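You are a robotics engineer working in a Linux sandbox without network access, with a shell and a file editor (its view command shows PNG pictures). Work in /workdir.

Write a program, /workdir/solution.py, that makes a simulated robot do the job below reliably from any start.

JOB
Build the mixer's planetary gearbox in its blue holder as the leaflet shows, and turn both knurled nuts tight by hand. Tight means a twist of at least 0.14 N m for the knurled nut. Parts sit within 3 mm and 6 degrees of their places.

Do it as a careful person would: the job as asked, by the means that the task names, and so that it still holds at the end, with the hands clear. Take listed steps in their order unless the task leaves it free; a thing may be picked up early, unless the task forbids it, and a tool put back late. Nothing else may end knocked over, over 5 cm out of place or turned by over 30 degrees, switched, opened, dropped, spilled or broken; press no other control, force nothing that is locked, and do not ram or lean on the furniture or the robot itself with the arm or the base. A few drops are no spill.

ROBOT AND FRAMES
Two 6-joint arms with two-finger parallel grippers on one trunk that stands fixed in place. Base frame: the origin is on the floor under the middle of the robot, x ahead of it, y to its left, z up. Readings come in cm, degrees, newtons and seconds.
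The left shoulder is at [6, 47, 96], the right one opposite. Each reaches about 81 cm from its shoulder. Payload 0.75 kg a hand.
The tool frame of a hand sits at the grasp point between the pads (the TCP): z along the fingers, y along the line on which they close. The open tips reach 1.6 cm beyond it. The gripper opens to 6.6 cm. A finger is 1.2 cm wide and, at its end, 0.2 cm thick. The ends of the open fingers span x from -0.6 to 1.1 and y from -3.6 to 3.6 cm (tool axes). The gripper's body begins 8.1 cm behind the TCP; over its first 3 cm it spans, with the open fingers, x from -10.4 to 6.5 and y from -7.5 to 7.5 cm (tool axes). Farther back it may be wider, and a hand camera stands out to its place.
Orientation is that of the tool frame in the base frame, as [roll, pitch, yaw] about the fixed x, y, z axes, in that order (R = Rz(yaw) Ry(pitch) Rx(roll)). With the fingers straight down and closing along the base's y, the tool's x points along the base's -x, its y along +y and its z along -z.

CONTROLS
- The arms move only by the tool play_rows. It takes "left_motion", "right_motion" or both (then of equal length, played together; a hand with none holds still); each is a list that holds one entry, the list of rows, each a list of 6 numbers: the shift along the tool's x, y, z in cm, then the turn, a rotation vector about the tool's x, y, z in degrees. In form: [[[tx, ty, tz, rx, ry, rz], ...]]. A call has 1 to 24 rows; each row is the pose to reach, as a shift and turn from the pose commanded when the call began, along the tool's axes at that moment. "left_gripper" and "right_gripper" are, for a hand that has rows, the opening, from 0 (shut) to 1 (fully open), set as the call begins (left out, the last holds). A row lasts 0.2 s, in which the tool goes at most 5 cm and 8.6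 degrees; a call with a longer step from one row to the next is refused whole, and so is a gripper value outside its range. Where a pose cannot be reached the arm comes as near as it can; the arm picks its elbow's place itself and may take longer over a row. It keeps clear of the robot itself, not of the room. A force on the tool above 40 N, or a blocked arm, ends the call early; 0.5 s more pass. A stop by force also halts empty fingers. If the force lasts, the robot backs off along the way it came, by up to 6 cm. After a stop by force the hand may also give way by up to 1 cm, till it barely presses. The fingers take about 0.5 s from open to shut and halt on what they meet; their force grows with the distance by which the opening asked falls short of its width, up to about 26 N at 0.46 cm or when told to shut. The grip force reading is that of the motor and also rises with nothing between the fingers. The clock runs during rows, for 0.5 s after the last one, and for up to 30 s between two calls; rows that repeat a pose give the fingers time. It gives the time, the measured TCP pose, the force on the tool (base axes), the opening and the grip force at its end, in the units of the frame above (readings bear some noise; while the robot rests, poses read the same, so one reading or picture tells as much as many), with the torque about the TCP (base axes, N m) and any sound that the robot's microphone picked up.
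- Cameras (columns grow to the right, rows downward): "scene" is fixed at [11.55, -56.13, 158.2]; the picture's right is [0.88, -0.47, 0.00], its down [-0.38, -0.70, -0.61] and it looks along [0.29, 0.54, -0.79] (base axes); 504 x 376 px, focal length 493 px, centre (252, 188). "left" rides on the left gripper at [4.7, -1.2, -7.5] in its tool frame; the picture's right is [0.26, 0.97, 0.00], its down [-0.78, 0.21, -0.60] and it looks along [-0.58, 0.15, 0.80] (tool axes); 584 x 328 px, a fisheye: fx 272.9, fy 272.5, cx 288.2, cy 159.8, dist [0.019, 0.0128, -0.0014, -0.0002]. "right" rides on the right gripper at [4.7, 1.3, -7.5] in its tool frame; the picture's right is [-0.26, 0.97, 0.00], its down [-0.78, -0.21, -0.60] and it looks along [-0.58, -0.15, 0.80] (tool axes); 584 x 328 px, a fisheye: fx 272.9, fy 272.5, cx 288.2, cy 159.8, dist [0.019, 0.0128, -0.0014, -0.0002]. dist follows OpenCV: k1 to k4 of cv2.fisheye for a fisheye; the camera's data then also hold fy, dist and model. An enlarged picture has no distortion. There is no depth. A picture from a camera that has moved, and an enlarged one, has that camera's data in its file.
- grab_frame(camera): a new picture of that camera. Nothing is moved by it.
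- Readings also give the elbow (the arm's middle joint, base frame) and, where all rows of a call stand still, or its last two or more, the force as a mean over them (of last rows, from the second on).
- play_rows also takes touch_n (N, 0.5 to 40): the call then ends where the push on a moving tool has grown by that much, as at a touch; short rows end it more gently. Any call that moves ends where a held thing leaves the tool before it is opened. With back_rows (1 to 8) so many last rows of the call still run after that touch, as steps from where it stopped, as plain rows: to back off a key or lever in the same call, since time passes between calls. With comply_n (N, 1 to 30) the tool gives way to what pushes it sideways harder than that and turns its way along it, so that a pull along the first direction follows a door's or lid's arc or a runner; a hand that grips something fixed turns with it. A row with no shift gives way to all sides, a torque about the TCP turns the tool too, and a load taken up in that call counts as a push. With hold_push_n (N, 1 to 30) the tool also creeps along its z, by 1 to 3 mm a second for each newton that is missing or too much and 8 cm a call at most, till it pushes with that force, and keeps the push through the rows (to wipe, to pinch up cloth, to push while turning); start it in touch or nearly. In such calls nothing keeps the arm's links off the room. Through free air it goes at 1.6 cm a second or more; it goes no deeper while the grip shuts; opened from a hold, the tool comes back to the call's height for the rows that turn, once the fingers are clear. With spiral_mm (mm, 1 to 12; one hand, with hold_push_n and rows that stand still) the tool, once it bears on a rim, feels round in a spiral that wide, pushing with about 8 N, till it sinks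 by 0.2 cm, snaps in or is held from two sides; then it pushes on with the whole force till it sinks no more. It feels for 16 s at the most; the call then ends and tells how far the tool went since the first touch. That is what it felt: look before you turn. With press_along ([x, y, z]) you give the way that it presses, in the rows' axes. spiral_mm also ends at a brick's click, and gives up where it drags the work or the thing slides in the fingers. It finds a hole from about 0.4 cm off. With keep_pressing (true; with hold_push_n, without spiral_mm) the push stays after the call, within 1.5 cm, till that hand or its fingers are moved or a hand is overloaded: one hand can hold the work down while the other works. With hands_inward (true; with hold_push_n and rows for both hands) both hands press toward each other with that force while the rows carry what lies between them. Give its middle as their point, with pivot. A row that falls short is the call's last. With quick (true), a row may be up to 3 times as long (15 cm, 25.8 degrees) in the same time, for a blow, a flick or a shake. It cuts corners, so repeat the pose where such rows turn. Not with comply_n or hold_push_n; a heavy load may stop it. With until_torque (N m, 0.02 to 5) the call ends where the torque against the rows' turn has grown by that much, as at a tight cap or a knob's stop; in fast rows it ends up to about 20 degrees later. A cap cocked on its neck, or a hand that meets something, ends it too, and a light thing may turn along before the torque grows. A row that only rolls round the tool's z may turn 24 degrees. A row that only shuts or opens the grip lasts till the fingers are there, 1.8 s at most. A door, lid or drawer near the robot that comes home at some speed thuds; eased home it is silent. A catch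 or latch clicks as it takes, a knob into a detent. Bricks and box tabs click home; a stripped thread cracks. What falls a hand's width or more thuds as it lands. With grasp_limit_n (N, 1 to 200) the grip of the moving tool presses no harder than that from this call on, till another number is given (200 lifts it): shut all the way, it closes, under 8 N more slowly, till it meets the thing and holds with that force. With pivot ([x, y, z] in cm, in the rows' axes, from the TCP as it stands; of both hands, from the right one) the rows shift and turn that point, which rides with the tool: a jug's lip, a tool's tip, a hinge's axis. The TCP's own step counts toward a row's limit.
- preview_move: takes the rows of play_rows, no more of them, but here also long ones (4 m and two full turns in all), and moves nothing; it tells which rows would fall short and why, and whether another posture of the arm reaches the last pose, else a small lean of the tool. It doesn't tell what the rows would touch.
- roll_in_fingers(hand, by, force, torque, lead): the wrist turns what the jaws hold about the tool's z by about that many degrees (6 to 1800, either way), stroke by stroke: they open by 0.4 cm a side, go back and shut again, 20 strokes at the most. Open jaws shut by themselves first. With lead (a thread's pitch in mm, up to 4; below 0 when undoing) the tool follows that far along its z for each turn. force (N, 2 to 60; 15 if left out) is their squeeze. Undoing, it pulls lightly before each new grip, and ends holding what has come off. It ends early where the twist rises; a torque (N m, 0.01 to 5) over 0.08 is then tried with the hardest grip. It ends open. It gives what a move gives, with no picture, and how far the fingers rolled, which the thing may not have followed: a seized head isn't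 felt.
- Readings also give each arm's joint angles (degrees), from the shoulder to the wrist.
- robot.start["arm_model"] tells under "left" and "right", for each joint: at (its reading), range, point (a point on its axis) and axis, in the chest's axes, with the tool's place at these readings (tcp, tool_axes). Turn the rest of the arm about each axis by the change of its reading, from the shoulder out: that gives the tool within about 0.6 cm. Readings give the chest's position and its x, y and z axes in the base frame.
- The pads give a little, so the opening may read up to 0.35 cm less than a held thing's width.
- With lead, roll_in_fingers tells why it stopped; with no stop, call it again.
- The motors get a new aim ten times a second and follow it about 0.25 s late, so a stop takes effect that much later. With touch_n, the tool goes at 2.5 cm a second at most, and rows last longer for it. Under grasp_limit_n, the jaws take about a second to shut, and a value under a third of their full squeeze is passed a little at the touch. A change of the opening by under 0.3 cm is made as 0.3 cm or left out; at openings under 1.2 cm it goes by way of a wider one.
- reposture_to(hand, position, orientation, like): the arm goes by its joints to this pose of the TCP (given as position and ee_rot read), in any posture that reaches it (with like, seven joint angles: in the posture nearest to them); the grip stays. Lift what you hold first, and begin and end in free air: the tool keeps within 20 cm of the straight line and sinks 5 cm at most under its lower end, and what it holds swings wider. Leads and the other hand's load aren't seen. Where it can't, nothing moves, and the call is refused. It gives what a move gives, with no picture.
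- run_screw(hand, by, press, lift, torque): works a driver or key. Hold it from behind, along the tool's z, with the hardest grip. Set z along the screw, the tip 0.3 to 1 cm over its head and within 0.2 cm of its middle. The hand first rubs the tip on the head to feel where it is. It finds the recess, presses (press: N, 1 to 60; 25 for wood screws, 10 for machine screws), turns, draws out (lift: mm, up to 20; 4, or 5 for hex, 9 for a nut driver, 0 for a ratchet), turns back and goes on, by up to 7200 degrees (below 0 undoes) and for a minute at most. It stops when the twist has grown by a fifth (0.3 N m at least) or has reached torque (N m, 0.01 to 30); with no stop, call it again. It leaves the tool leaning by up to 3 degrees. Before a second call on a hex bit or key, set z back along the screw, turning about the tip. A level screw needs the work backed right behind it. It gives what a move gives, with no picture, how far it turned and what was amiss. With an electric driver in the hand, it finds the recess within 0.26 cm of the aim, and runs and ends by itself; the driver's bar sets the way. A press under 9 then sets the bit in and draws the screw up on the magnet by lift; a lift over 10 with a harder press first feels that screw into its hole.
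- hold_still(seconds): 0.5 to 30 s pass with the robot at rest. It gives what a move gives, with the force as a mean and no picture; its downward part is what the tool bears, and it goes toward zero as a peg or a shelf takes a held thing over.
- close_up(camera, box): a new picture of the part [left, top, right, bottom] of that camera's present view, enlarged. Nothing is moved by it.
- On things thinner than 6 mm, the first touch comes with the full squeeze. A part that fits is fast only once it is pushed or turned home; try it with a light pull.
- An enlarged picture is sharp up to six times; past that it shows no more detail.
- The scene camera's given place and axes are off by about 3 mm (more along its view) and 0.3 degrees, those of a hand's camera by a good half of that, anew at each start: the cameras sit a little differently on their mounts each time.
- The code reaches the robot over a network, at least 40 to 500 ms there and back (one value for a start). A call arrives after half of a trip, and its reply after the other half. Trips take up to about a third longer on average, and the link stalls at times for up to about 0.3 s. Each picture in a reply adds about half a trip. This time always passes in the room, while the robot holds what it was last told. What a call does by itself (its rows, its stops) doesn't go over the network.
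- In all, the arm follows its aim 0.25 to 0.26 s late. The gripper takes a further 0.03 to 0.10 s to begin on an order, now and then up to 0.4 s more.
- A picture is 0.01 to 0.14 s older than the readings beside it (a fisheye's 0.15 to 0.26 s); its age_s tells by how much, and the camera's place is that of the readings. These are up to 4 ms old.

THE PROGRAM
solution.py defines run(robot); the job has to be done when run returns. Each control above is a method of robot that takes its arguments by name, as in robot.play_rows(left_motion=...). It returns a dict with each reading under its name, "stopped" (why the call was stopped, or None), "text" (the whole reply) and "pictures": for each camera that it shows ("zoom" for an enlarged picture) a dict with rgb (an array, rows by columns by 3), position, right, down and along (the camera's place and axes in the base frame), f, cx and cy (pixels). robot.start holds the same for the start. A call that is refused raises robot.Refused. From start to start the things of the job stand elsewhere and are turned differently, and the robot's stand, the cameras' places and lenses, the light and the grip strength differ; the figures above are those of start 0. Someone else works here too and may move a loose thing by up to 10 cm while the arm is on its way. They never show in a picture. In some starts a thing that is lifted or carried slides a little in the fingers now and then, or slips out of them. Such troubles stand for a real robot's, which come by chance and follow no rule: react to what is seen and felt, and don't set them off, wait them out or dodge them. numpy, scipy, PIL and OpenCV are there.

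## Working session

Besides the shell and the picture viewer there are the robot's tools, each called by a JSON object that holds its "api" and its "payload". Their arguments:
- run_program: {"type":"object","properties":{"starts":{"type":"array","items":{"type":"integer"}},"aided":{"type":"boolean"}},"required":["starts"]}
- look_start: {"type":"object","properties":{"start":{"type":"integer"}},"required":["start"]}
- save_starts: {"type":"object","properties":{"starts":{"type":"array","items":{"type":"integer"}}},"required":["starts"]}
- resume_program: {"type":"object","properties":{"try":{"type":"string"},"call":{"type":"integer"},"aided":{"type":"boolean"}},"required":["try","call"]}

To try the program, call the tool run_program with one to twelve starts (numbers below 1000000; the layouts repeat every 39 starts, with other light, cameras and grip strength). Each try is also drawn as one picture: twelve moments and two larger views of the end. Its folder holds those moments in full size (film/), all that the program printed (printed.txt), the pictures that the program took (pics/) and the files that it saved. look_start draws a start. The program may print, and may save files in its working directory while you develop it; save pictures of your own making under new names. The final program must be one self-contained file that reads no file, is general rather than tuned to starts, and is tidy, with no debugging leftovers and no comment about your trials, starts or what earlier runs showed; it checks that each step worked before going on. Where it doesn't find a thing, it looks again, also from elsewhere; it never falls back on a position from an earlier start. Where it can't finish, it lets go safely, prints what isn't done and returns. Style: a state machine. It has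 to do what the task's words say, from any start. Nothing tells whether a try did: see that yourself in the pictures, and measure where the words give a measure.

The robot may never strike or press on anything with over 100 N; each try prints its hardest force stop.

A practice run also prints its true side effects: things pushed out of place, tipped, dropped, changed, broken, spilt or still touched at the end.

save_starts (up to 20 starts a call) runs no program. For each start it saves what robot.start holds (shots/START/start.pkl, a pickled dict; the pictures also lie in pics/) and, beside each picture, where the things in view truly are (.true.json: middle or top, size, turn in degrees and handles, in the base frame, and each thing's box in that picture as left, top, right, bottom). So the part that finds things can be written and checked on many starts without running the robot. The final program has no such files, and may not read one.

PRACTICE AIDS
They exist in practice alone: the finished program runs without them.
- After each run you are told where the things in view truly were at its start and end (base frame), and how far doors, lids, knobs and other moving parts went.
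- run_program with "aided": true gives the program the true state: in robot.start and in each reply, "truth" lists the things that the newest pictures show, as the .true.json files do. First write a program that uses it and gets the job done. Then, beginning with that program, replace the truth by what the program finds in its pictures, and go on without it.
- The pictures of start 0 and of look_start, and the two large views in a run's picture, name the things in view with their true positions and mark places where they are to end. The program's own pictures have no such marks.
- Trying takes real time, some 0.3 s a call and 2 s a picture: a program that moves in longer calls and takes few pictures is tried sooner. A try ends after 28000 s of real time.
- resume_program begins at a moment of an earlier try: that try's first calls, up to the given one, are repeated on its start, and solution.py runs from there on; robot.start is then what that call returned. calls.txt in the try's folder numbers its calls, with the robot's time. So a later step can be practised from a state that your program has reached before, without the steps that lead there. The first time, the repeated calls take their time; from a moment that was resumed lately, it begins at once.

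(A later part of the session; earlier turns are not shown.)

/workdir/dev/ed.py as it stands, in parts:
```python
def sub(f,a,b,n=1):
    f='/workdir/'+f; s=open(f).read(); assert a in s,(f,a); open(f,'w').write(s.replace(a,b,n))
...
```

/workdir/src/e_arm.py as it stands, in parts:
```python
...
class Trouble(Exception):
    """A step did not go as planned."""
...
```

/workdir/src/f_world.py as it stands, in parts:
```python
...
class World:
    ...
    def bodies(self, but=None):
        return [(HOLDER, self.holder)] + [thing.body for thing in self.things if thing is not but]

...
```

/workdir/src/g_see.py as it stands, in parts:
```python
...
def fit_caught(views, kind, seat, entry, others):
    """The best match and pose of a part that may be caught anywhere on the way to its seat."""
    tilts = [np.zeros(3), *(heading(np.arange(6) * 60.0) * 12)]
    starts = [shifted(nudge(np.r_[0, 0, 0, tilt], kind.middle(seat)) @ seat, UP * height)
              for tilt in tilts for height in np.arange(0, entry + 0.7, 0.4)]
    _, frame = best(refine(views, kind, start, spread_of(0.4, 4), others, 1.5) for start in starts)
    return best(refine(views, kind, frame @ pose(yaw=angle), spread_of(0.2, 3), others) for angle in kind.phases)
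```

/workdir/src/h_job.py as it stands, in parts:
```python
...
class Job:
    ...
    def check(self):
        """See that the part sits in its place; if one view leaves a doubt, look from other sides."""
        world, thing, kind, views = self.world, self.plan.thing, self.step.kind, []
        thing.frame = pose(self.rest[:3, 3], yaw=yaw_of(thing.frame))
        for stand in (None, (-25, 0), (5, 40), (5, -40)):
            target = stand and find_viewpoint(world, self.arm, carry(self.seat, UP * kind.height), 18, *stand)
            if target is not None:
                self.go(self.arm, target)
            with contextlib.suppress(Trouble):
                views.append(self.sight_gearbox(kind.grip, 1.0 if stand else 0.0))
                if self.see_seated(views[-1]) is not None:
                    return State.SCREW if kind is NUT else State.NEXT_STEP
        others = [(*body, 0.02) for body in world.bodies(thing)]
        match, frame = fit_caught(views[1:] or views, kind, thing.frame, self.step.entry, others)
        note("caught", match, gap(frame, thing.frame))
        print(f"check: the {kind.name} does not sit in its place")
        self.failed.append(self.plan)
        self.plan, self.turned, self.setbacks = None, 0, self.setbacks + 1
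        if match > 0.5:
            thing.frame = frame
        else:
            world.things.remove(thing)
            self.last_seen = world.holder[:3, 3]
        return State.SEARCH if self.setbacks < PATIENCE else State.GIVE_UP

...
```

```bash
cd /workdir; cat src/e_arm.py src/g_sort.py
```

```text
# ----------------------------------------------------------------------------------------------
# The arms.
# ----------------------------------------------------------------------------------------------

JOINTS = [0, 1, 3, 4, 5, 6]
SHOULDER = 1
PLAY = np.array([0.3, 1.7, 0.3, 0.3, 0.2, 0.4])  # how far a joint's aim turns back before it follows


class Trouble(Exception):
    """A step did not go as planned."""


class Chain:
    """The angles of an arm's six joints against the pose of its tool."""

    def __init__(self, model, chest):
        at = np.array(model["at"])[JOINTS]
        _, self.shoulder, elbow, _, wrist, _ = np.array(model["point"])[JOINTS] + chest
        self.limits = np.array(model["range"])[JOINTS].T
        self.sense = np.sign(model["axis"][0][2])
        upper = elbow - self.shoulder
        self.upper, self.fore = length(upper), length(wrist - elbow)
        self.hand = length(model["tcp"] + chest - wrist)
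        self.crook = math.atan2(upper @ heading(self.sense * at[0]), upper[2]) / RAD - at[1]

    def forward(self, angles):
        swing, shoulder, elbow, twist, bend, roll = angles
        base = about_z(self.sense * swing)
        fore = base @ about_y(shoulder + elbow)
        tool = fore @ about_z(self.sense * twist) @ about_y(bend) @ about_z(self.sense * roll)
        return pose(self.shoulder + self.upper * base @ about_y(shoulder + self.crook)[:, 2]
                    + self.fore * fore[:, 2] + self.hand * tool[:, 2], tool)

    def backward(self, tool):
        """The angles for a pose, with the elbow up and the wrist bent forward; None if too far."""
        x, y, z = tool[:3, 3] - self.hand * tool[:3, 2] - self.shoulder
        span = math.hypot(x, y, z)
        if not 10 < span < self.upper + self.fore + 2:
            return None
        span = min(span, self.upper + self.fore - 0.2)
        swing = math.atan2(y, x) / RAD
        elbow = math.acos((span ** 2 - self.upper ** 2 - self.fore ** 2) / (2 * self.upper * self.fore))
        shoulder = math.atan2(math.hypot(x, y), z) - math.atan2(
            self.fore * math.sin(elbow), self.upper + self.fore * math.cos(elbow))
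        wrist = (about_z(swing) @ about_y((shoulder + elbow) / RAD)).T @ tool[:3, :3]
        return np.array([self.sense * swing, shoulder / RAD - self.crook, elbow / RAD + self.crook,
                         self.sense * math.atan2(wrist[1, 2], wrist[0, 2]) / RAD,
                         math.acos(min(1.0, wrist[2, 2])) / RAD,
                         self.sense * math.atan2(wrist[2, 1], -wrist[2, 0]) / RAD])

    def nearest(self, tool, angles):
        """The angles for a pose that lies close to the one at the given angles."""
        for _ in range(4):
            rates = self.rates(angles)
            angles = angles + np.linalg.solve(rates.T @ rates + 1e-4 * np.eye(6),
                                              rates.T @ gap(tool, self.forward(angles)))
        return angles

    def rates(self, angles):
        here = self.forward(angles)
        return np.stack([gap(self.forward(angles + step), here) for step in np.eye(6) / 100], 1) * 100


class Arm:
    """One arm. Its motors lag behind their aim and the tool lies off their readings; poses given
    to it and read from it are true ones, as well as the pictures have shown them."""

    def __init__(self, robot, name):
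        self.robot, self.name = robot, name
        self.chain = Chain(robot.start["arm_model"][name], np.array(robot.start["chest position"]))
        self.note(robot.start)
        self.aim = self.chain.forward(self.angles)
        self.lens = View(robot.start["pictures"][name])
        self.given_mount = self.mount = inverse(self.aim) @ self.lens.frame
        self.offsets = np.zeros(6)
        self.correction = np.eye(4)
        self.lag = np.array([-0.1, -1.8, 0.3, 0.0, -0.5, -0.2])
        self.play = PLAY / 2
        self.asked = FULL_OPENING

    def note(self, reply):
        rotation = Rotation.from_euler("xyz", reply[self.name + "_ee_rot"], degrees=True)
        self.angles = self.chain.nearest(pose(reply[self.name + "_position"], rotation.as_matrix()),
                                         np.array(reply[self.name + "_joint angles"])[JOINTS])
        self.opening = reply[self.name + "_opening"]
        self.force = np.array(reply[self.name + "_wrist_force"])
        self.torque = np.array(reply[self.name + "_wrist_torque"])

    @property
    def tool(self):
        return self.tool_at(self.angles)

    def tool_at(self, angles):
        return self.correction @ self.chain.forward(angles + self.offsets)

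    def angles_for(self, tool):
        angles = self.chain.backward(inverse(self.correction) @ tool)
        return None if angles is None else angles - self.offsets

    def strain(self, tool):
        """How awkward a pose is for the arm: 0 at ease, 1 or more where it must not be sent."""
        angles = self.angles_for(tool)
        if angles is None:
            return 9.0
        low, high = self.chain.limits
        room = np.minimum(angles - low, high - angles).min()
        return max(0.0, (12 - room) / 8, (50 - angles[2]) / 24, (30 - angles[4]) / 18,
                   (abs(angles[3]) - 100) / 40)

    def send(self, aims, **options):
        """Send the motors' aim through these poses. Returns why it was stopped, if it was."""
        for first in range(0, len(aims), 24):
            back = inverse(self.aim)
            rows = [[*(back @ aim)[:3, 3].tolist(), *turn_of((back @ aim)[:3, :3]).tolist()]
                    for aim in aims[first:first + 24]]
            reply = self.robot.play_rows(**{self.name + "_motion": [rows]}, **options)
            self.note(reply)
            self.aim = aims[first + len(rows) - 1]
            if reply["stopped"]:
                self.aim = self.chain.forward(self.angles)
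                return reply["stopped"]
            if "out of reach" in reply["text"]:
                self.aim_here(reply)
                return "out of reach"
        return None

    def aim_here(self, reply):
        """Set the motors' aim, which is not known after a row fell short, to where the tool is."""
        self.aim = self.chain.forward(self.angles)
        self.note(self.robot.reposture_to(
            hand=self.name, position=reply[self.name + "_position"],
            orientation=reply[self.name + "_ee_rot"], like=reply[self.name + "_joint angles"]))

    @property
    def lead(self):
        return self.chain.nearest(self.aim, self.angles) - self.angles

    def drive(self, path, **options):
        """Run the joints' aim through these angles."""
        aims = [self.aim]
        for aim in map(self.chain.forward, path):
            start, way = aims[-1], gap(aim, aims[-1])
            count = int(max(length(way[:3]) / 4.8, length(way[3:]) / 8.3)) + 1
            aims += [between(start, aim, (k + 1) / count) for k in range(count)]
        stopped = self.send(aims[1:], **options)
        if stopped:
            self.play = PLAY / 2
            raise Trouble(stopped)

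    def follow(self, path, **options):
        """Run the joints through these angles, leading each by its usual lag in the way it goes."""
        aims, last = [], self.angles
        for angles in path:
            before = self.play
            self.play = np.where(np.abs(angles - last) > 0.015, PLAY * (angles > last), before)
            if abs(self.play - before)[SHOULDER] > 0.6:
                aims.append(last + self.lag + self.play)
            aims.append(angles + self.lag + self.play)
            last = angles
        self.drive(aims, **options)
        self.lag = self.lag + np.clip(last - self.angles, -0.6, 0.6) / 4

    def glide(self, path, pace=1.0, **options):
        """Follow a line of joint angles, easing in and out."""
        path = np.vstack([self.angles, path])
        low, high = self.chain.limits
        if np.abs(np.diff(path, axis=0)).max() > 35 or not ((low < path) & (path < high))[1:].all():
            raise Trouble("the joints cannot follow this way")
        tools = [self.chain.forward(angles) for angles in path]
        ways = np.array([gap(*pair) for pair in itertools.pairwise(tools)])
        marks = np.cumsum(np.r_[0, np.maximum(length(ways[:, :3]) / 3, length(ways[:, 3:]) / 7)])
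        marks /= pace
        ease = min(marks[-1] / 2, 1.5)
        count = int(marks[-1] + 2 * ease) + 2
        speed = np.minimum(np.arange(count) + 0.7, np.arange(count)[::-1] + 0.3).clip(0, 2 * ease + 0.01)
        times = np.cumsum(speed) / speed.sum() * marks[-1]
        self.follow(np.stack([np.interp(times, marks, joint) for joint in path.T], 1), **options)

    def through(self, tools):
        """Joint angles for these poses."""
        path = [self.angles_for(tool) for tool in tools]
        if any(angles is None for angles in path):
            raise Trouble("out of reach")
        return path

    def line(self, start, end):
        """Joint angles along the straight line between two poses."""
        way = gap(end, start)
        count = int(max(length(way[:3]), length(way[3:]) / 3)) + 1
        return self.through(between(start, end, (k + 1) / count) for k in range(count))

    def slide(self, target, pace=0.6, **options):
        self.glide(self.line(self.tool, target), pace, **options)

    def rise(self, height, pace):
        """Go straight up, at first slowly."""
        start = self.tool
        self.slide(shifted(start, UP * 1.2), 0.15)
        self.slide(shifted(start, UP * height), pace)

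    def miss(self, target, point):
        """Shift of a point of the tool, and turn, that are left to the target."""
        return np.r_[carry(target, point) - carry(self.tool, point), gap(target, self.tool)[3:]]

    def approach(self, miss, point, side_lead=0.8):
        """One fine step. A joint that turns back gets lost in its play, so few of them do. The aim
        gets at most so far beside a tool that is held up."""
        if length(miss[:2]) > 4 or length(miss[3:]) > 25:
            raise Trouble("the arm is far from its place")
        rates = self.chain.rates(self.angles + self.offsets)
        rates[:3] += np.cross(rates[3:].T * RAD, self.tool[:3, :3] @ point).T
        weights = np.array([50, 50, 12, 2, 2, 1])
        gains = np.r_[0.65, 0.65, 0.85, [np.clip(length(miss[3:]) / 3, 0.4, 0.9)] * 3]
        weighted = np.vstack([rates * weights[:, None], 1.5 * np.eye(6)])
        wanted = np.r_[miss * weights * gains, np.zeros(6)]
        ways, choices = np.where(self.play > PLAY / 2, 1, -1), []
        for signs in map(np.array, itertools.product((1, -1), repeat=6)):
            amounts, left = nnls(weighted * signs, wanted)
            bother = (signs != ways) @ [2, 9 * (ways[SHOULDER] > 0), 3, 1, 2, 0.1]
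            choices.append((left ** 2 + bother, amounts * signs))
        change = min(choices, key=lambda choice: choice[0])[1]
        lead = self.lead - 0.6 * PLAY * ways * (change * ways < -0.01)
        sideways = rates[:2] @ lead
        if length(sideways) > side_lead:
            lead -= np.linalg.solve(rates, np.r_[sideways - side_lead * unit(sideways), np.zeros(4)])
        if change[SHOULDER] > 0.01:
            lead[SHOULDER] = max(self.lead[SHOULDER], self.lag[SHOULDER] + PLAY[SHOULDER] - 0.4)
        elif change[SHOULDER] < -0.01:
            lead[SHOULDER] = min(self.lead[SHOULDER], self.lag[SHOULDER] + 0.3)
        self.play = np.where(np.abs(change) > 0.01, PLAY * (change > 0), self.play)
        self.drive([self.angles + lead + share * change for share in (0.7, 1)])

    def settle(self, target, point=PINCH, within=0.08, under=0.3):
        """Bring a point of the tool to where it lies in the target pose, or at most so far under."""
        for tried in range(24):
            miss, slack = self.miss(target, point), max(1, tried / 8)
            if (length(miss[:2]) < within * slack and -0.1 < miss[2] / slack < under
                    and length(miss[3:]) < 1.2 * slack):
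                return
            if tried % 7 == 4 and length(miss[3:]) > 1.5 * slack:  # fine steps mend no tilt
                self.slide(shifted(target, UP * 0.6), 0.3)
            else:
                self.approach(np.r_[miss[:2], max(miss[2], -0.4), miss[3:]], point)
        raise Trouble("the arm does not get to its place")

    def relax(self):
        """Take the downward push off the tool."""
        lead = self.lead
        lead[SHOULDER] = min(lead[SHOULDER], self.lag[SHOULDER] + PLAY[SHOULDER] - 0.5)
        self.drive([self.angles + lead])

    def grip(self, opening, force=200):
        self.asked = float(np.clip(opening, 0, FULL_OPENING))
        return self.send([self.aim], grasp_limit_n=force,
                         **{self.name + "_gripper": self.asked / FULL_OPENING})

    def holds(self, kind):
        return self.asked == 0 and abs(self.opening + 0.1 - kind.width) < 0.3

    def look(self, point, radius):
        """An enlarged picture of what lies round a point."""
        self.lens.frame = self.tool @ self.mount
        reply = self.robot.close_up(camera=self.name, box=self.lens.box_round(point, radius))
        return self.view_of(reply["pictures"]["zoom"])

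    def look_wide(self):
        return self.view_of(self.robot.grab_frame(camera=self.name)["pictures"][self.name])

    def look_at_fingers(self):
        """A picture of the open fingers, placed in the tool's frame."""
        view = self.look(carry(self.tool, [0.3, 0, 1]), 4.5)
        view.blockers, view.frame = [], self.mount
        return view

    def correct(self, motion, view):
        """Take in that the world appeared in a view as if moved so."""
        back = inverse(motion)
        self.correction = back @ self.correction
        view.frame = back @ view.frame
        view.blockers = [(shape, back @ frame, grow) for shape, frame, grow in view.blockers]

    def view_of(self, picture):
        self.angles = self.chain.nearest(camera_frame(picture) @ inverse(self.given_mount), self.angles)
        view = View(picture, self.tool @ self.mount)
        view.blockers.append((fingers(round(self.opening, 1)), self.tool, 0.06))
        return view
# ----------------------------------------------------------------------------------------------
# Telling what lies on the bench.
# ----------------------------------------------------------------------------------------------


def unexplained(world, view, known, grow, thinnest):
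    """Patches of the view's grid, largest first, that show neither the bench nor a known thing."""
    pixels, places = view.grid
    shows = {name: mask[pixels[..., 1], pixels[..., 0]] for name, mask in view.colours.items()}
    mask = ~shows["green"] & ~shows["blue"] & world.on_bench(places)
    mask[mask] = view.sees(places[mask], [(world.leaflets, np.eye(4), 0.3),
                                          *((shape, frame, 0.2) for shape, frame, _ in view.blockers)])
    for thing in known:
        if thing.kind is BLOCK:
            mask &= ~(view.covered_by(*thing.body, 0.7) & shows["bronze"])
        else:
            mask &= ~view.covered_by(*thing.body, grow)
    area = (view.scale(view.on_level(view.size / 2, BENCH)) / pixels[0, 1, 0]) ** 2
    width = 2 * int(thinnest * area ** 0.5 / 2) + 1
    mask = cv2.morphologyEx(mask.astype(np.uint8), cv2.MORPH_OPEN, np.ones((width, width)))
    return sorted((patch for patch, _ in blobs(mask, 0.3 * area)), key=np.sum, reverse=True)


def on_same_ray(view, kind, frame, level, shift=0):
    """The frame moved till the part's middle is on this level and appears shifted by so many pixels."""
    middle = kind.middle(frame)
    return shifted(frame, view.on_level(view.project(middle) + shift, level) - middle)


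def rested(world, view, kind, frame):
    """The pose that looks the same in the view and rests on what lies under it."""
    if tipped(frame):
        for _ in range(2):
            frame = on_same_ray(view, kind, frame, kind.middle(frame)[2] - world.drop(kind, frame))
        return frame
    for level in BENCH + np.array([2.72, 2.0, 1.2, 0.9, 0.7, 0.6, 0]):
        place = view.on_level(view.project(kind.middle(frame)), level + kind.height / 2)
        if world.support(kind, place)[1] > level - 0.05:
            break
    return pose([*place[:2], level], yaw=yaw_of(frame))


def search_for(world, view, kind, tilt, place, reach, others):
    """The poses near a place in which the edges of a kind with this tilt lie best on the view's."""
    def laid(angle):
        frame = pose(rotation=about_z(angle) @ about_y(tilt))
        return shifted(frame, np.r_[(place - kind.middle(frame))[:2], BENCH - kind.heights(frame)[0]])

    def tried(frame, reach, grain=0.06):
        shift, score = view.best_shift([(kind.shape, frame)], reach, others, grain)
        return score, on_same_ray(view, kind, frame, kind.middle(frame)[2], shift)

    turns = np.arange(3) * kind.period / 3 if kind.period else [0]
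    if tilt:
        tries = [tried(laid(angle), reach, 0.12) for angle in range(0, 360, 6)]
        peaks = [now for last, now, following in zip(tries[-1:] + tries, tries, tries[1:] + tries)
                 if now[0] >= max(last[0], following[0])]
        starts = sorted(peaks, key=lambda entry: -entry[0])[:3]
    else:
        starts = [best(tried(laid(angle), reach) for angle in turns)]
    if kind.period > 30:
        turns = np.arange(0, kind.period, 5 if kind.eared else 10)
    for _, frame in starts:
        frame = rested(world, view, kind, frame)
        score, frame = best(tried(frame @ pose(yaw=angle), 0.25 if kind.period > 30 else 0.6) for angle in turns)
        if score > (0.13 if tilt else 0.2):
            yield rested(world, view, kind, frame)


def weigh(view, kind, frame, others):
    """Fit a part near a frame. Returns the length of edge that speaks for it, its match and pose."""
    match, frame = fit_part(view, kind, frame, resting_spread(kind, frame, 0.3, 0.3), others)
    if (match < kind.least_match(frame) or view.sees(carry(frame, kind.shape.skin)).mean() < 0.75
            or not view.has_colour(kind.colour, kind.shape, frame, others, not tipped(frame))):
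        return 0.0, match, frame
    edges = len(view.edges([(kind.shape, frame)], others)[0]) * kind.shape.spacing
    return (match + 0.05 - kind.least_match(frame)) * math.sqrt(edges), match, frame


def identify(world, view, patch, others, seen, missed):
    """The new part that best explains a patch of the view, or None. Missed kinds may have tipped over."""
    pixels = view.grid[0][patch]
    span = 2 * cv2.minEnclosingCircle(view.grid[1][patch][:, :2].astype(np.float32))[1]
    tries = [(0, 0, None)]
    for kind, tilt in [(kind, 0) for kind in PARTS] + [(kind, tilt) for kind in missed for tilt in kind.lying]:
        shown = view.colours[kind.colour][pixels[:, 1], pixels[:, 0]] if kind.colour != "steel" else [1]
        if span > 0.7 * (min(kind.size, 5) if tilt else kind.width) and np.mean(shown) > 0.03:
            place = view.on_level(pixels.mean(0), BENCH + (1 if tilt else min(kind.grip + 0.5, kind.height)))
            reach = min(4, abs(span - kind.width) / 2 + 1 + bool(tilt))
            for frame in search_for(world, view, kind, tilt, place, reach, others):
                evidence, match, frame = weigh(view, kind, frame, others)
                if all(length(kind.middle(frame) - other.middle) > 1 for other in seen):
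                    tries.append((evidence, match, Thing(kind, frame)))
    note("  ident", "%.1f" % span, *("%s:%.0f/%.2f/%.2f" % (t[2].kind.name, tilt_of(t[2].frame), t[1], t[0]) for t in sorted(tries, key=lambda t: (-t[0], -t[1]))[:3] if t[1]))
    return best(tries)[2]


def find_block(world, view):
    pixels, places = view.grid
    wood = view.colours["bronze"] & world.on_bench(places)
    wood[wood] = view.sees(places[wood], [(world.leaflets, np.eye(4), 0.3)])
    for patch, _ in blobs(ndimage.binary_opening(wood, iterations=3), 1500):
        top = view.on_level(pixels[patch], BENCH + BLOCK.height)[:, :2].astype(np.float32)
        middle, (first, second), angle = cv2.minAreaRect(top)
        frame = pose([*middle, BENCH], yaw=angle + 90 * (first > second))
        found = fit([view], [(BLOCK.shape, frame)], frame[:3, 3], spread_of([3, 3, 0.01], [0.01, 0.01, 3]),
                    search=6, reach=0.8, grain=0.15)
        note("block", found.match, found.count, max(first, second))
        if max(first, second) > 6 and found.match > 0.5 and found.count > 110:
            world.enter(Thing(BLOCK, found.motion @ frame))


def vanished(view, thing):
    """Whether a view shows bare bench where a loose thing was."""
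    covered = view.covered_by(*thing.body)
    return view.sees(thing.middle[None])[0] and covered.any() and view.colours["green"][covered].mean() > 0.9


def take_stock(world, view, missed):
    """Bring the world's loose things up to date with an enlarged view. Returns those seen in it."""
    known = [thing for thing in world.things if thing.fitted or thing.kind is BLOCK]
    seen, failed = [], np.zeros(view.grid[1].shape[:2], bool)
    for _ in range(10):
        patches = [patch for patch in unexplained(world, view, known + seen, 0.12, 0.2) if not failed[patch].all()]
        if not patches:
            break
        others = [(*body, 0.05) for body in world.gearbox()] + [
            (thing.kind.shape, shifted(thing.frame, 1.5 * unit(view.eye - thing.middle)), 0.12)
            for thing in seen if thing.kind.height > 2.5]
        thing = identify(world, view, patches[0], others, seen, missed)
        if thing is None:
            failed |= patches[0]
        else:
            seen.append(thing)
            world.enter(Thing(thing.kind, rested(world, view, thing.kind, thing.frame)))
    for thing in seen:
        world.enter(Thing(thing.kind, rested(world, view, thing.kind, thing.frame)))
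    return seen
```

```bash
cd /workdir; sed -n 335,345p src/h_job.py; cat > /tmp/e1.py <<'E'
exec(open('dev/ed.py').read())
sub('h_job.py','''        others = [(*body, 0.02) for body in world.bodies(thing)]
        match, frame = fit_caught(''','''        if not views:
            raise Trouble("the gearbox is not to be made out")
        others = [(*body, 0.02) for body in world.bodies(thing)]
        match, frame = fit_caught(''')
E
cat dev/ed.py; cat dev/t1.py dev/n0.py
```

```text
                arm.correct(motion, view)
                for part, frame in zip(self.built, frames):
                    part.frame = pose([*frame[:2, 3], part.frame[2, 3]], yaw=yaw_of(frame))
                return view
        if search:
            raise Trouble("the gearbox does not look as it should")
        return view

    def carrying_to(self, goal, height):
        """The tool's pose that holds the part so high over its goal."""
        plan, kind = self.plan, self.plan.thing.kind
def sub(f,a,b,n=1):
    f='/workdir/'+f; s=open(f).read(); assert a in s,(f,a); open(f,'w').write(s.replace(a,b,n))
def cut(f,a,b,new):
    """replace from a up to (not including) b"""
    f='/workdir/'+f; s=open(f).read(); i=s.index(a); j=s.index(b,i) if b else len(s); open(f,'w').write(s[:i]+new+s[j:])
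UPTO=19
def judge(job):
    thing=job.plan.thing
    xs=[x for x in DBG.last or [] if KINDS_BY.get(x['name']) is thing.kind]
    x=min(xs,key=lambda x:length(np.array(x['centre'])-thing.middle),default=None)
    if x is None: return
    ok=x['tilt']<4 and abs(x['foot_top_z'][0]-job.seat[2,3])<.35
    print('   TRUTH',x['centre'],x['foot_top_z'],'tilt',x['tilt'],'seat z %.2f'%job.seat[2,3],'' if ok else 'BAD')
class Stop(Exception): pass
_next=Job.next_step
def _n(job): judge(job); return _next(job)
Job.next_step=_n
_choose=Job.choose
def _c(job):
    if getattr(job,'judged',None)!=len(job.built):
        job.judged=len(job.built); checkpoint(job); note('T',len(job.built),'%.0f'%(time.time()-DBG.t0))
        if not job.built: note('STOCK',[(t.kind.name,t.frame[:3,3].round(1).tolist(),round(tilt_of(t.frame))) for t in job.world.things if t.frame[2,3]>74.01 or tipped(t.frame)],len(job.world.things),[k.name for k in job.lacking()])
    if len(job.built)>=UPTO: raise Stop
    return _choose(job)
Job.choose=_c
def run(robot):
    DBG.robot=robot=Proxy(robot); job=restore() if RESUME else Job(robot)
    try: job.run()
    except Stop: pass
    except Exception: traceback.print_exc()
    finally: _print('built',len(job.built),job.doubts); dump(job)
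def nut_truth(job,tag):
    for x in DBG.last or []:
        if x['name']=='knurled nut' and length(np.array(x['centre'][:2])-job.seat[:2,3])<2: print('   ',tag,'truth',x['centre'],x['foot_top_z'],'yaw',x['yaw'],'tilt',x['tilt'])
```

```bash
cd /workdir; cat src/f_world.py src/g_see.py
```

```text
# ----------------------------------------------------------------------------------------------
# What is known of the bench, and how the gripper gets at things on it.
# ----------------------------------------------------------------------------------------------

TRAVEL = BENCH + 13.5
DOWN = np.diag([-1.0, 1, -1])
WORK_AREA = ((-24, 24), (-43, 40))  # ahead of and to the left of the holder
CELL = 0.4


def leaflet_corners(foot, right, left):
    return [(foot + x, y, BENCH + z) for y in (right, left) for x, z in ((0, 0), (15, 27), (25, 0))]


@dataclass(eq=False)
class Thing:
    kind: Kind
    frame: np.ndarray
    fitted: bool = False
    set_aside: bool = False

    @property
    def body(self):
        return self.kind.shape, self.frame

    @property
    def middle(self):
        return self.kind.middle(self.frame)

    def clashes(self, other):
        """Whether the two cannot both be there."""
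        apart = length((self.middle - other.middle)[:2])
        if self.kind is other.kind:
            return apart < max(1.7, 0.7 * self.kind.width)
        alike = abs(self.kind.height - other.kind.height) < 2 or tipped(self.frame) or tipped(other.frame)
        return apart < 1.2 and alike and BLOCK not in (self.kind, other.kind)


class World:
    def __init__(self, holder):
        self.holder = holder
        self.things = []
        ahead, across = (np.arange(*ends, CELL) for ends in WORK_AREA)
        self.cells = np.stack(np.broadcast_arrays(ahead[:, None], across, 0), -1) + holder[:3, 3]
        self.green = np.zeros(self.cells.shape[:2], bool)
        self.bench = self.green.copy()
        self.raise_walls()

    def note_bench(self, view):
        """Take in where a view shows the bare bench."""
        green = view.sample(view.project(self.cells), view.colours["green"].astype(np.float32)) > 0.9
        green[green] = view.sees(self.cells[green])
        self.green |= ndimage.binary_opening(green)
        if self.green.any():
            rim = cv2.convexHull(np.argwhere(self.green)[:, ::-1].astype(np.int32))
            self.bench = cv2.fillConvexPoly(self.green.astype(np.uint8), rim, 1) > 0
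        self.raise_walls()

    def raise_walls(self):
        """Leaflets stand in a row behind the holder, except where the bench was seen to go on."""
        xs, ys = self.cells[:, 0, 0], self.cells[0, :, 1]
        ends = np.where(self.green, xs[:, None], 0).max(0)[np.abs(ys - self.holder[1, 3]) < 14]
        foot = self.holder[0, 3] + np.clip(np.percentile(ends, 70) - self.holder[0, 3], 8.5, 11)
        gaps = self.green[(xs > foot + 2.5) & (xs < foot + 11)].sum(0) > 1
        edges = np.r_[-150, ys, 150]
        self.leaflets, self.foot = Shape(), foot
        for run, in ndimage.find_objects(ndimage.label(~np.r_[False, gaps, False])[0]):
            right, left = edges[run][[0, -1]]
            if left - right > 9:
                self.leaflets.hull(leaflet_corners(foot, right, left))
        self.walls = Shape().box((0, 150), (-150, 150), (0, BENCH)).box((-40, 18), (-70, 70), (0, 89))
        for side in ((-150, ys[0]), (ys[-1], 150)):
            self.walls.box((xs[0], 150), side, (0, BENCH + 7))
        self.walls.hulls += self.leaflets.hulls

    def on_bench(self, places):
        cells = np.round((places[..., :2] - self.cells[0, 0, :2]) / CELL).astype(int) + 1
        rows, columns = np.moveaxis(np.clip(cells, 0, np.array(self.bench.shape) + 1), -1, 0)
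        return np.pad(self.bench, 1)[rows, columns]

    def gearbox(self):
        return [(HOLDER, self.holder)] + [thing.body for thing in self.things if thing.fitted]

    def loose(self):
        return [thing for thing in self.things if not thing.fitted and thing.kind is not BLOCK]

    def in_holder(self, thing):
        return length((thing.middle - self.holder[:3, 3])[:2]) < 4.5 and thing.frame[2, 3] > BENCH + 0.7

    def hinders(self, thing, wanted):
        """Whether a loose thing stands on a wanted one, or stands tall beside the holder."""
        if length((thing.middle - self.holder[:3, 3])[:2]) < 8 and thing.kind.heights(thing.frame)[1] > BENCH + 2.6:
            return True
        return not tipped(thing.frame) and self.support(thing.kind, thing.frame[:3, 3])[0] in wanted

    def bodies(self, but=None):
        return [(HOLDER, self.holder)] + [thing.body for thing in self.things if thing is not but]

    def enter(self, thing):
        """Note a loose thing, in the place of whatever was believed to lie there."""
        self.things = [other for other in self.things if other.fitted or not thing.clashes(other)] + [thing]

    def support(self, kind, place):
        """What a part that stands over this place rests on, if not the bench, and at what height."""
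        for thing in self.things:
            x, y, _ = carry(inverse(thing.frame), place)
            if thing.kind is BLOCK and abs(x) < 2.3 and abs(y) < 9.6:
                return thing, BENCH + (2.0 if kind is BLACK_CARRIER else BLOCK.height)
            if (thing.kind.reversible and not thing.fitted and kind.height > 2.5 and kind is not BLOCK
                    and math.hypot(x, y) < thing.kind.width / 2 + 0.1):
                return thing, thing.frame[2, 3] + thing.kind.height
        x, y, _ = carry(inverse(self.holder), place)
        return None, BENCH + 0.6 * (abs(x) < 4.3 and abs(y) < 5.6)

    def drop(self, kind, frame):
        """How far a part in this pose is above the bench, the holder's plate or the block."""
        skin = carry(frame, kind.shape.skin)
        floor = np.full(len(skin), BENCH)
        blocks = [(thing.frame, (2.3, 9.6), BLOCK.height) for thing in self.things if thing.kind is BLOCK]
        for base, half, height in [(self.holder, (4.2, 5.5), 0.6), *blocks]:
            over = (np.abs(carry(inverse(base), skin)[:, :2]) < np.array(half) - 0.2).all(1)
            floor[over & (height < 1 or over.mean() > 0.5)] = BENCH + height
        return (skin[:, 2] - floor).min()

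    def obstacles(self, place, but=None):
        """Points on everything that stands round a place."""
        points = np.vstack([carry(frame, shape.skin) for shape, frame in self.bodies(but)])
        away = length(points[:, :2] - place[:2])
        return points[(away < 22) & (points[:, 2] > place[2] - 2.5)]

    def clearance(self, tool, opening, points):
        """The gripper's room, less an allowance that grows with the distance from its tips."""
        hand = fingers(round(opening, 1))
        corners = np.vstack(hand.corners + PALM.corners)
        reach = length(corners - PINCH)
        corners = carry(tool, corners)
        room = (self.walls.distance(corners) - 0.07 * reach)[reach > opening / 2 + 2].min()
        local = carry(inverse(tool), points[points[:, 2] > corners[:, 2].min() - 0.03])
        allowance = 0.04 * np.maximum(1.6 - local[:, 2], 0)
        for shape, near in ((hand, (np.abs(local[:, 0]) < 4.2) & (local[:, 2] < 2.6)),
                            (PALM, local[:, 2] < -5.5)):
            near &= np.abs(local[:, 1]) < 8.5
            room = (shape.distance(local[near]) - allowance[near]).min(initial=room)
        return room


def grasp(kind, lean, yaw):
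    """The tool's pose in the frame of a part that it holds. The fingers lean about the line on
    which they close: with the camera below them for a positive lean, else with it above."""
    rotation = about_z(yaw) @ about_y(-lean) @ DOWN
    to_corner = np.clip(lean / 75, -0.2, 0.2)
    height = kind.grip + 0.5 * abs(math.cos(lean * RAD)) + (0.5 - abs(to_corner)) * abs(math.sin(lean * RAD))
    return pose(UP * height - rotation @ (PINCH + (to_corner, 0, 0)), rotation)


def tool_for(kind, frame, lean, yaw):
    """The tool's pose that holds a part in this pose, with the fingertips clear of what it lies on."""
    tool = (frame if kind.eared else unspun(frame)) @ grasp(kind, lean, yaw)
    if tipped(frame):
        return shifted(tool, UP * max(0, kind.heights(frame)[0] + 0.12 - carry(tool, TIP_CORNERS)[:, 2].min()))
    return tool


def squared(grip, kind):
    """Where the shutting pads bring a part that stands so in the tool's frame."""
    pinch = carry(grip, UP * (kind.grip + 0.3))
    tilt = np.cross(grip[:3, 2], grip[:3, 2] * (1, 0, 1)) / RAD
    return nudge(np.r_[0, -pinch[1], 0, tilt], pinch) @ grip


def stances(world, arm, thing, frame, opening, rise, leans=range(-50, 51, 5)):
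    """The cost of each lean and yaw at which the arm can hold a part in this pose."""
    kind, costs = thing.kind, {}
    points = world.obstacles(carry(frame, UP * kind.grip), thing)
    if kind.eared:
        ears = length(kind.shape.skin[:, :2]) > kind.width / 2 + 0.15
        points = np.vstack([points, carry(frame, kind.shape.skin[ears])])
    # Only under a wide part that lies on its side is there room for one finger to be the lower.
    yaws = [yaw for yaw in range(0, 360, 10) if not tipped(frame) or abs(wrap(yaw, 180)) <= 30 * (kind.width > 4)]
    for lean, yaw in itertools.product(leans, yaws):
        tool = tool_for(kind, frame, lean, yaw)
        strain = max(arm.strain(tool), arm.strain(shifted(tool, UP * rise)))
        if strain < 1:
            room = min(world.clearance(tool, width, points)
                       for width in {opening, kind.width if kind.eared else opening})
            if room > 0.03:
                costs[lean, yaw] = 2 * strain ** 2 + 12 * max(0, 0.6 - room) ** 2 + awkward(tool)
    return costs


def lean_of(tool):
    return math.atan2(-tool[2, 0], -tool[2, 2]) / RAD


def awkward(tool):
    """The camera sees best from straight above, and the fingers hold best when upright."""
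    lean = lean_of(tool)
    return (((lean + 26) / 40) ** 2 + (lean / 32) ** 2) / 2 + 6 * tool[2, 1] ** 2


@dataclass
class Plan:
    arm: Arm
    thing: Thing
    goal: np.ndarray
    lean: float
    pick_yaw: float
    place_yaw: float
    cost: float = 0.0
    fits: bool = False  # whether the part goes into the gearbox, or is only set aside

    def likeness(self, other):
        turns = wrap(np.array([self.pick_yaw - other.pick_yaw, self.place_yaw - other.place_yaw]))
        return (self.arm is other.arm) * np.exp(-((self.lean - other.lean) / 15) ** 2 - (turns / 40) ** 2).sum()


def cheapest(plans):
    return min(filter(None, plans), key=lambda plan: plan.cost, default=None)


def plan_transfer(world, arms, thing, start, goal, rise, failed, held=None):
    """The easiest way, unlike the failed ones, to take a part, unless it is held, to the goal."""
    kind, plans = thing.kind, []
    steepest = 110 if tipped(start) and tipped(goal) else 60 if tipped(start) else 50
    for arm in arms:
        if held:
            picks = {(held.lean, held.pick_yaw): 0}
        else:
            picks = stances(world, arm, thing, start, open_for(kind), 5, range(-steepest, steepest + 1, 5))
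        places = stances(world, arm, thing, goal, kind.width + 0.5, rise, sorted({lean for lean, _ in picks}))
        for (lean, pick_yaw), (same, place_yaw) in itertools.product(picks, places):
            if lean == same and not (kind.eared and (pick_yaw - place_yaw) % 180):
                plan = Plan(arm, thing, goal, lean, pick_yaw, place_yaw)
                plan.cost = picks[lean, pick_yaw] + places[lean, place_yaw] + sum(map(plan.likeness, failed))
                plans.append(plan)
    return cheapest(plans)


def roomy_places(world, thing):
    """Places on the bench, the best first, where a part has room round it."""
    free = world.bench.copy()
    free[world.cells[..., 0] > world.foot - 6] = False
    for shape, frame in world.bodies(thing):
        cells = np.round((carry(frame, shape.skin)[:, :2] - world.cells[0, 0, :2]) / CELL).astype(int)
        free[tuple(np.clip(cells, 0, np.array(free.shape) - 1).T)] = False
    room = ndimage.distance_transform_edt(np.pad(free, 1))[1:-1, 1:-1] * CELL - thing.kind.size / 2
    away = length((world.cells - world.holder[:3, 3])[..., :2])
    merit = np.where((room > 1.5) & (away > 11), np.minimum(room, 5) - away / 15, -np.inf)
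    while merit.max() > -np.inf:
        place = world.cells[np.unravel_index(merit.argmax(), merit.shape)]
        merit[length(world.cells - place) < 6] = -np.inf
        yield place


def plan_aside(world, arms, thing, failed, held=None, onward=None):
    """A way to bring a part to a roomy place on the bench: upright, else leaning so that it falls
    upright, else as it lies. With onward, only to poses for which that gives a further plan."""
    kind = thing.kind
    rounds = [[about_z(yaw) for yaw in ((0, 45, 90, 135) if kind.eared else (0,))]]
    if tipped(thing.frame) or held and abs(held.lean) > 30:
        tilt = 30 if kind.reversible else kind.lying[0] if kind.lying else 0
        rounds.append([about_z(yaw) @ about_y(tilt) for yaw in range(0, 360, 45)])
        if kind is OUTPUT_CARRIER and tipped(thing.frame):  # it hardly stands on its shaft
            rounds.reverse()
    for turns, place in itertools.product(rounds, list(itertools.islice(roomy_places(world, thing), 8))):
        plans = []
        for turned in turns:
            goal = pose(rotation=turned)
            goal = shifted(goal, place - kind.middle(goal) * (1, 1, 0) - UP * kind.heights(goal)[0])
            plan = plan_transfer(world, arms, thing, thing.frame, goal, 5, failed, held)
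            if plan and onward:
                further = onward(thing, tilted_to(goal, 0, place) if kind.reversible else goal)
                plan = further and replace(plan, cost=plan.cost + further.cost)
            plans.append(plan)
        if any(plans):
            return cheapest(plans)
    return None


@dataclass
class Stroke:
    """The clockwise way of the fingers round a nut."""

    arm: Arm
    lean: float
    first: float
    span: float
    depth: float  # how much lower than to carry it they grip
    opening: float  # on the way back
    cost: float
    drift: np.ndarray = field(default_factory=lambda: np.zeros(3))  # of the arm's readings, by its end

    def tool(self, nut, share=0.0, height=0.0):
        tool = tool_for(NUT, nut, self.lean, self.first - share * self.span)
        return shifted(tool, UP * (height - self.depth) + share * self.drift)

    def play(self, nut, start, end):
        self.arm.glide(self.arm.through(self.tool(nut, share) for share in np.linspace(start, end, 16)[1:]))


def plan_stroke(world, arms, nut, seat, spans, depth, opening, failed):
    """The longest easy stroke round a nut. A deep grip holds best with the fingers upright."""
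    strokes = []
    for arm in arms:
        costs = stances(world, arm, nut, shifted(seat, -UP * depth), opening, 3)
        angles = {stance: arm.angles_for(tool_for(NUT, seat, *stance)) for stance in costs}
        for (lean, first), span in itertools.product(costs, spans):
            way = [(lean, yaw % 360) for yaw in range(first - span, first + 1, 10)]
            worst = max(costs.get(stance, np.inf) for stance in way)
            if worst < np.inf and np.abs(np.diff([angles[stance] for stance in way], axis=0)).max() < 20:
                tried = sum(other.arm is arm and abs(other.lean - lean) < 12 for other in failed)
                cost = 300 / span + worst + tried + depth * (lean / 10) ** 2
                strokes.append(Stroke(arm, lean, first, span, depth, opening, cost))
    if not strokes:
        raise Trouble("there is no room to turn the nut")
    return cheapest(strokes)


def open_for(kind):
    return min(kind.width + 1.6, FULL_OPENING)


def lifted(arm, angles, level):
    """Raise the arm at its shoulder till the whole gripper is above a level."""
    angles = angles.copy()
    for _ in range(3):
        points = carry(arm.tool_at(angles), HAND_CORNERS)
        lowest = points[points[:, 2].argmin()]
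        angles[SHOULDER] -= max(0, level - lowest[2]) / length((lowest - arm.chain.shoulder)[:2]) / RAD
    return angles


def drawn_back(arm, angles, foot):
    """Draw the arm back till the whole gripper is before the row of leaflets."""
    for _ in range(2):
        x, _, z = carry(arm.tool_at(angles), HAND_CORNERS).T
        depth = (x - foot - (z - BENCH) * 15 / 27)[z < BENCH + 31].max(initial=-9) + 4
        if depth > 0:
            angles = angles + np.r_[np.linalg.solve(arm.chain.rates(angles)[:3, :3], (-depth, 0, 0)), 0, 0, 0]
    return angles


def travel(arm, target, foot, hang=0.0, **options):
    """Go over everything on the bench, and before the leaflets, to a pose."""
    start, (end,) = arm.angles, arm.through([target])
    count = int(np.abs(end - start).max() / 5) + 2
    over = [lifted(arm, angles, TRAVEL + hang) for angles in np.linspace(start, end, count)]
    path = [start, over[0], *(drawn_back(arm, angles, foot) for angles in over), over[-1], end]
    arm.glide([angles for pair in itertools.pairwise(path) for angles in np.linspace(*pair, 4)[1:]], **options)


def viewpoint(arm, point, lean, yaw, distance):
    """The tool's pose from which its camera sees a point just ahead of the fingertips."""
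    rotation = about_z(yaw) @ about_y(-lean) @ DOWN
    eye = arm.mount[:3, 3]
    return pose(point - rotation @ (eye + unit(np.array([1.0, 0, 1.6]) - eye) * distance), rotation)


def bearing(arm, point):
    way = point - arm.chain.shoulder
    return math.atan2(way[1], way[0]) / RAD


def find_viewpoint(world, arm, point, distance, lean, turned):
    """The viewpoint nearest to the wished lean and turn from the arm's own line, or None."""
    choices = sorted(itertools.product(range(-50, 51, 5), range(-90, 91, 10)),
                     key=lambda choice: math.hypot(choice[0] - lean, (choice[1] - turned) / 2))
    points = world.obstacles(point)
    for lean, turned in choices:
        tool = viewpoint(arm, point, lean, bearing(arm, point) + turned + 180 * (lean < 0), distance)
        if arm.strain(tool) < 0.7 and world.clearance(tool, FULL_OPENING, points) > 2.5:
            return tool
    return None
# ----------------------------------------------------------------------------------------------
# Finding the holder, and learning from it how the arms and cameras lie off their readings.
# ----------------------------------------------------------------------------------------------


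class SceneCamera:
    def __init__(self, robot):
        self.robot = robot
        self.lens = View(robot.start["pictures"]["scene"])

    def look_wide(self):
        return View(self.robot.grab_frame(camera="scene")["pictures"]["scene"])

    def look(self, point, radius):
        box = self.lens.box_round(point, radius)
        return View(self.robot.close_up(camera="scene", box=box)["pictures"]["zoom"])


def blobs(mask, least):
    count, labels, stats, middles = cv2.connectedComponentsWithStats(mask.astype(np.uint8))
    return [(labels == k, middles[k]) for k in range(1, count) if stats[k, 4] >= least]


def holder_guesses(view):
    """Places on the bench where something blue of about the holder's size lies."""
    guesses = []
    for mask, middle in blobs(view.colours["blue"], 40):
        place = view.on_level(middle, BENCH + 1.5)
        if 15 < mask.sum() / view.scale(place) ** 2 < 200 and abs(place[1]) < 30 and place[0] < 66:
            guesses.append(pose([*place[:2], BENCH]))
    return guesses


def fit_holder(view, frame, spread, search):
    first = fit([view], [(HOLDER, frame)], frame[:3, 3], spread, search=search, reach=0.6, grain=0.12)
    frame = first.motion @ frame
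    second = fit([view], [(HOLDER, frame)], frame[:3, 3], spread, reach=0.25)
    second.motion = second.motion @ first.motion
    return second


def seek_holder(camera, tilt):
    """The holder's pose as seen by a camera whose own tilt is known so well, or None."""
    for guess in holder_guesses(camera.look_wide()):
        view = camera.look(guess[:3, 3] + 2 * UP, 9)
        found = fit_holder(view, guess, spread_of([3, 3, tilt], [tilt, tilt, 2 + tilt]), 5)
        if found.match > 0.55:
            return pose([*(found.motion @ guess)[:2, 3], BENCH], yaw=yaw_of(found.motion))
    return None


def solve_offsets(arms, sights, seen):
    """Joint offsets of the arms, and the holder's pose, from sights of it: each the arm, its
    angles and the holder's pose in its camera's frame."""
    def holder_of(values):
        return pose(seen[:3, 3] + values[:3], yaw=yaw_of(seen) + values[3])

    def misses(values):
        offsets = dict(zip(arms, values[4:].reshape(-1, 6)))
        found = [values[:4] / (0.5, 0.5, 0.05, 0.4), values[4:] / 3]
        for arm, angles, holder in sights:
            believed = arm.chain.forward(angles + offsets[arm]) @ arm.mount @ holder
            found.append(gap(believed, holder_of(values)) / np.repeat([0.2, 0.4], 3))
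        return np.concatenate(found)

    values = least_squares(misses, np.zeros(4 + 6 * len(arms)), loss="soft_l1").x
    for arm, offsets in zip(arms, values[4:].reshape(-1, 6)):
        arm.offsets = offsets
    return holder_of(values)


def fit_fingers(views):
    """Where the open fingers are in views that are placed in the tool's frame."""
    def tried(share):
        start = pose(share * (views[0].eye - PINCH))
        found = fit(views, [(fingers(FULL_OPENING), start)], np.zeros(3), spread_of(0.25, 0.01),
                    search=0.6, reach=0.25)
        return found.match, found.motion @ start

    return best(map(tried, np.linspace(-0.06, 0.06, 5)))


def move(things, motion):
    for thing in things:
        thing.frame = motion @ thing.frame


def find_turn(view, group, parts, others, angles, doubt, reach):
    """The motion by which a group among the parts has turned about its axis, tried from these angles."""
    pivot, spread = group[0].frame[:3, 3], spread_of([0.03, 0.03, 0.002], [0.01, 0.01, doubt])
    others = others + [(*thing.body, 0.02) for thing in parts if thing not in group]

    def tried(angle):
        start = nudge(np.r_[0, 0, 0, 0, 0, angle], pivot)
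        bodies = [(thing.kind.shape, start @ thing.frame) for thing in group]
        found = fit([view], bodies, pivot, spread, others, reach=reach)
        return (found.match - 0.25) * found.count - 6 * (angle != 0), found.motion @ start

    match, motion = best(map(tried, angles))
    note("turned", group[0].kind.name, match, gap(motion @ group[0].frame, group[0].frame))
    return motion


def fit_gearbox(view, holder, built, in_front, point, search):
    """How well the gearbox matches a view, the motion by which it appears moved, and its parts'
    poses. It has some play in its holder, and the carrier on top turns freely with its planets."""
    motion, parts = np.eye(4), [replace(thing) for thing in built]
    casing = [thing for thing in parts if thing.kind.eared]
    carriers = [[thing for thing in parts[carrier:] if not thing.kind.eared]
                for carrier, covered in ((2, 7), (8, 13)) if carrier < len(parts) <= covered]
    for search in (search, 0):
        bodies = [(HOLDER, motion @ holder)] + [thing.body for thing in parts]
        found = fit([view], bodies, point, spread_of(0.4, 0.7), in_front, search, 0.25)
        note("gearbox", found.match, found.count, gap(found.motion @ pose(point), pose(point)))
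        motion = found.motion @ motion
        move(parts, found.motion)
        others = [*in_front, (HOLDER, motion @ holder, 0)]
        if casing:
            move(parts, find_turn(view, casing, parts, others, (0, -3, 3), 1, 0.15))
        for group in carriers:
            move(group, find_turn(view, group, parts, others, range(-40, 41, 8), 3, 0.12))
        if found.match > 0.5:
            break
    return found.match, motion, [inverse(motion) @ thing.frame for thing in parts]


def resting_spread(kind, frame, shift, rise):
    """How far off a part may be that lies about so on something."""
    spread = spread_of([shift, shift, rise], [2.5, 2.5, 4] if tipped(frame) else 0.4)
    spread[3:, 3:] += 16 * bool(kind.period) * np.outer(frame[:3, 2], frame[:3, 2])
    return spread


def best(tries):
    return max(tries, key=lambda entry: entry[0])


def refine(views, kind, frame, spread, others=(), search=0.0, reach=0.2):
    found = fit(views, [(kind.shape, frame)], kind.middle(frame), spread, others, search, reach, 0.05)
    return found.match, found.motion @ frame


def fit_part(view, kind, frame, spread, others=(), search=0.0):
    """A part's best match and pose near a frame. Its teeth and its close-lying rims are easily
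    taken one for another, so the fit starts from several turns and distances."""
    _, frame = best(refine([view], kind, frame @ pose(yaw=angle), spread, others, search)
                    for angle in kind.phases)
    to_eye = view.eye - carry(frame, UP * kind.height)
    return best(refine([view], kind, shifted(frame, share * to_eye), spread, others, reach=0.06)
                for share in (-0.025, 0, 0.025))


def fit_slid(view, kind, frame, tool):
    """The best match and pose of a part that may have slid and tilted between the pads."""
    pinch, spread = carry(tool, PINCH), spread_of(0.25, 3)
    return best(refine([view], kind, nudge(np.r_[-UP * sunk, tool[:3, 1] * tilt], pinch) @ frame, spread, search=0.7)
                for sunk, tilt in itertools.product((-0.4, 0, 0.4, 0.8), (0, -7, 7, -15, 15)))


def fit_caught(views, kind, seat, entry, others):
    """The best match and pose of a part that may be caught anywhere on the way to its seat."""
    tilts = [np.zeros(3), *(heading(np.arange(6) * 60.0) * 12)]
    starts = [shifted(nudge(np.r_[0, 0, 0, tilt], kind.middle(seat)) @ seat, UP * height)
              for tilt in tilts for height in np.arange(0, entry + 0.7, 0.4)]
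    _, frame = best(refine(views, kind, start, spread_of(0.4, 4), others, 1.5) for start in starts)
    return best(refine(views, kind, frame @ pose(yaw=angle), spread_of(0.2, 3), others) for angle in kind.phases)
```

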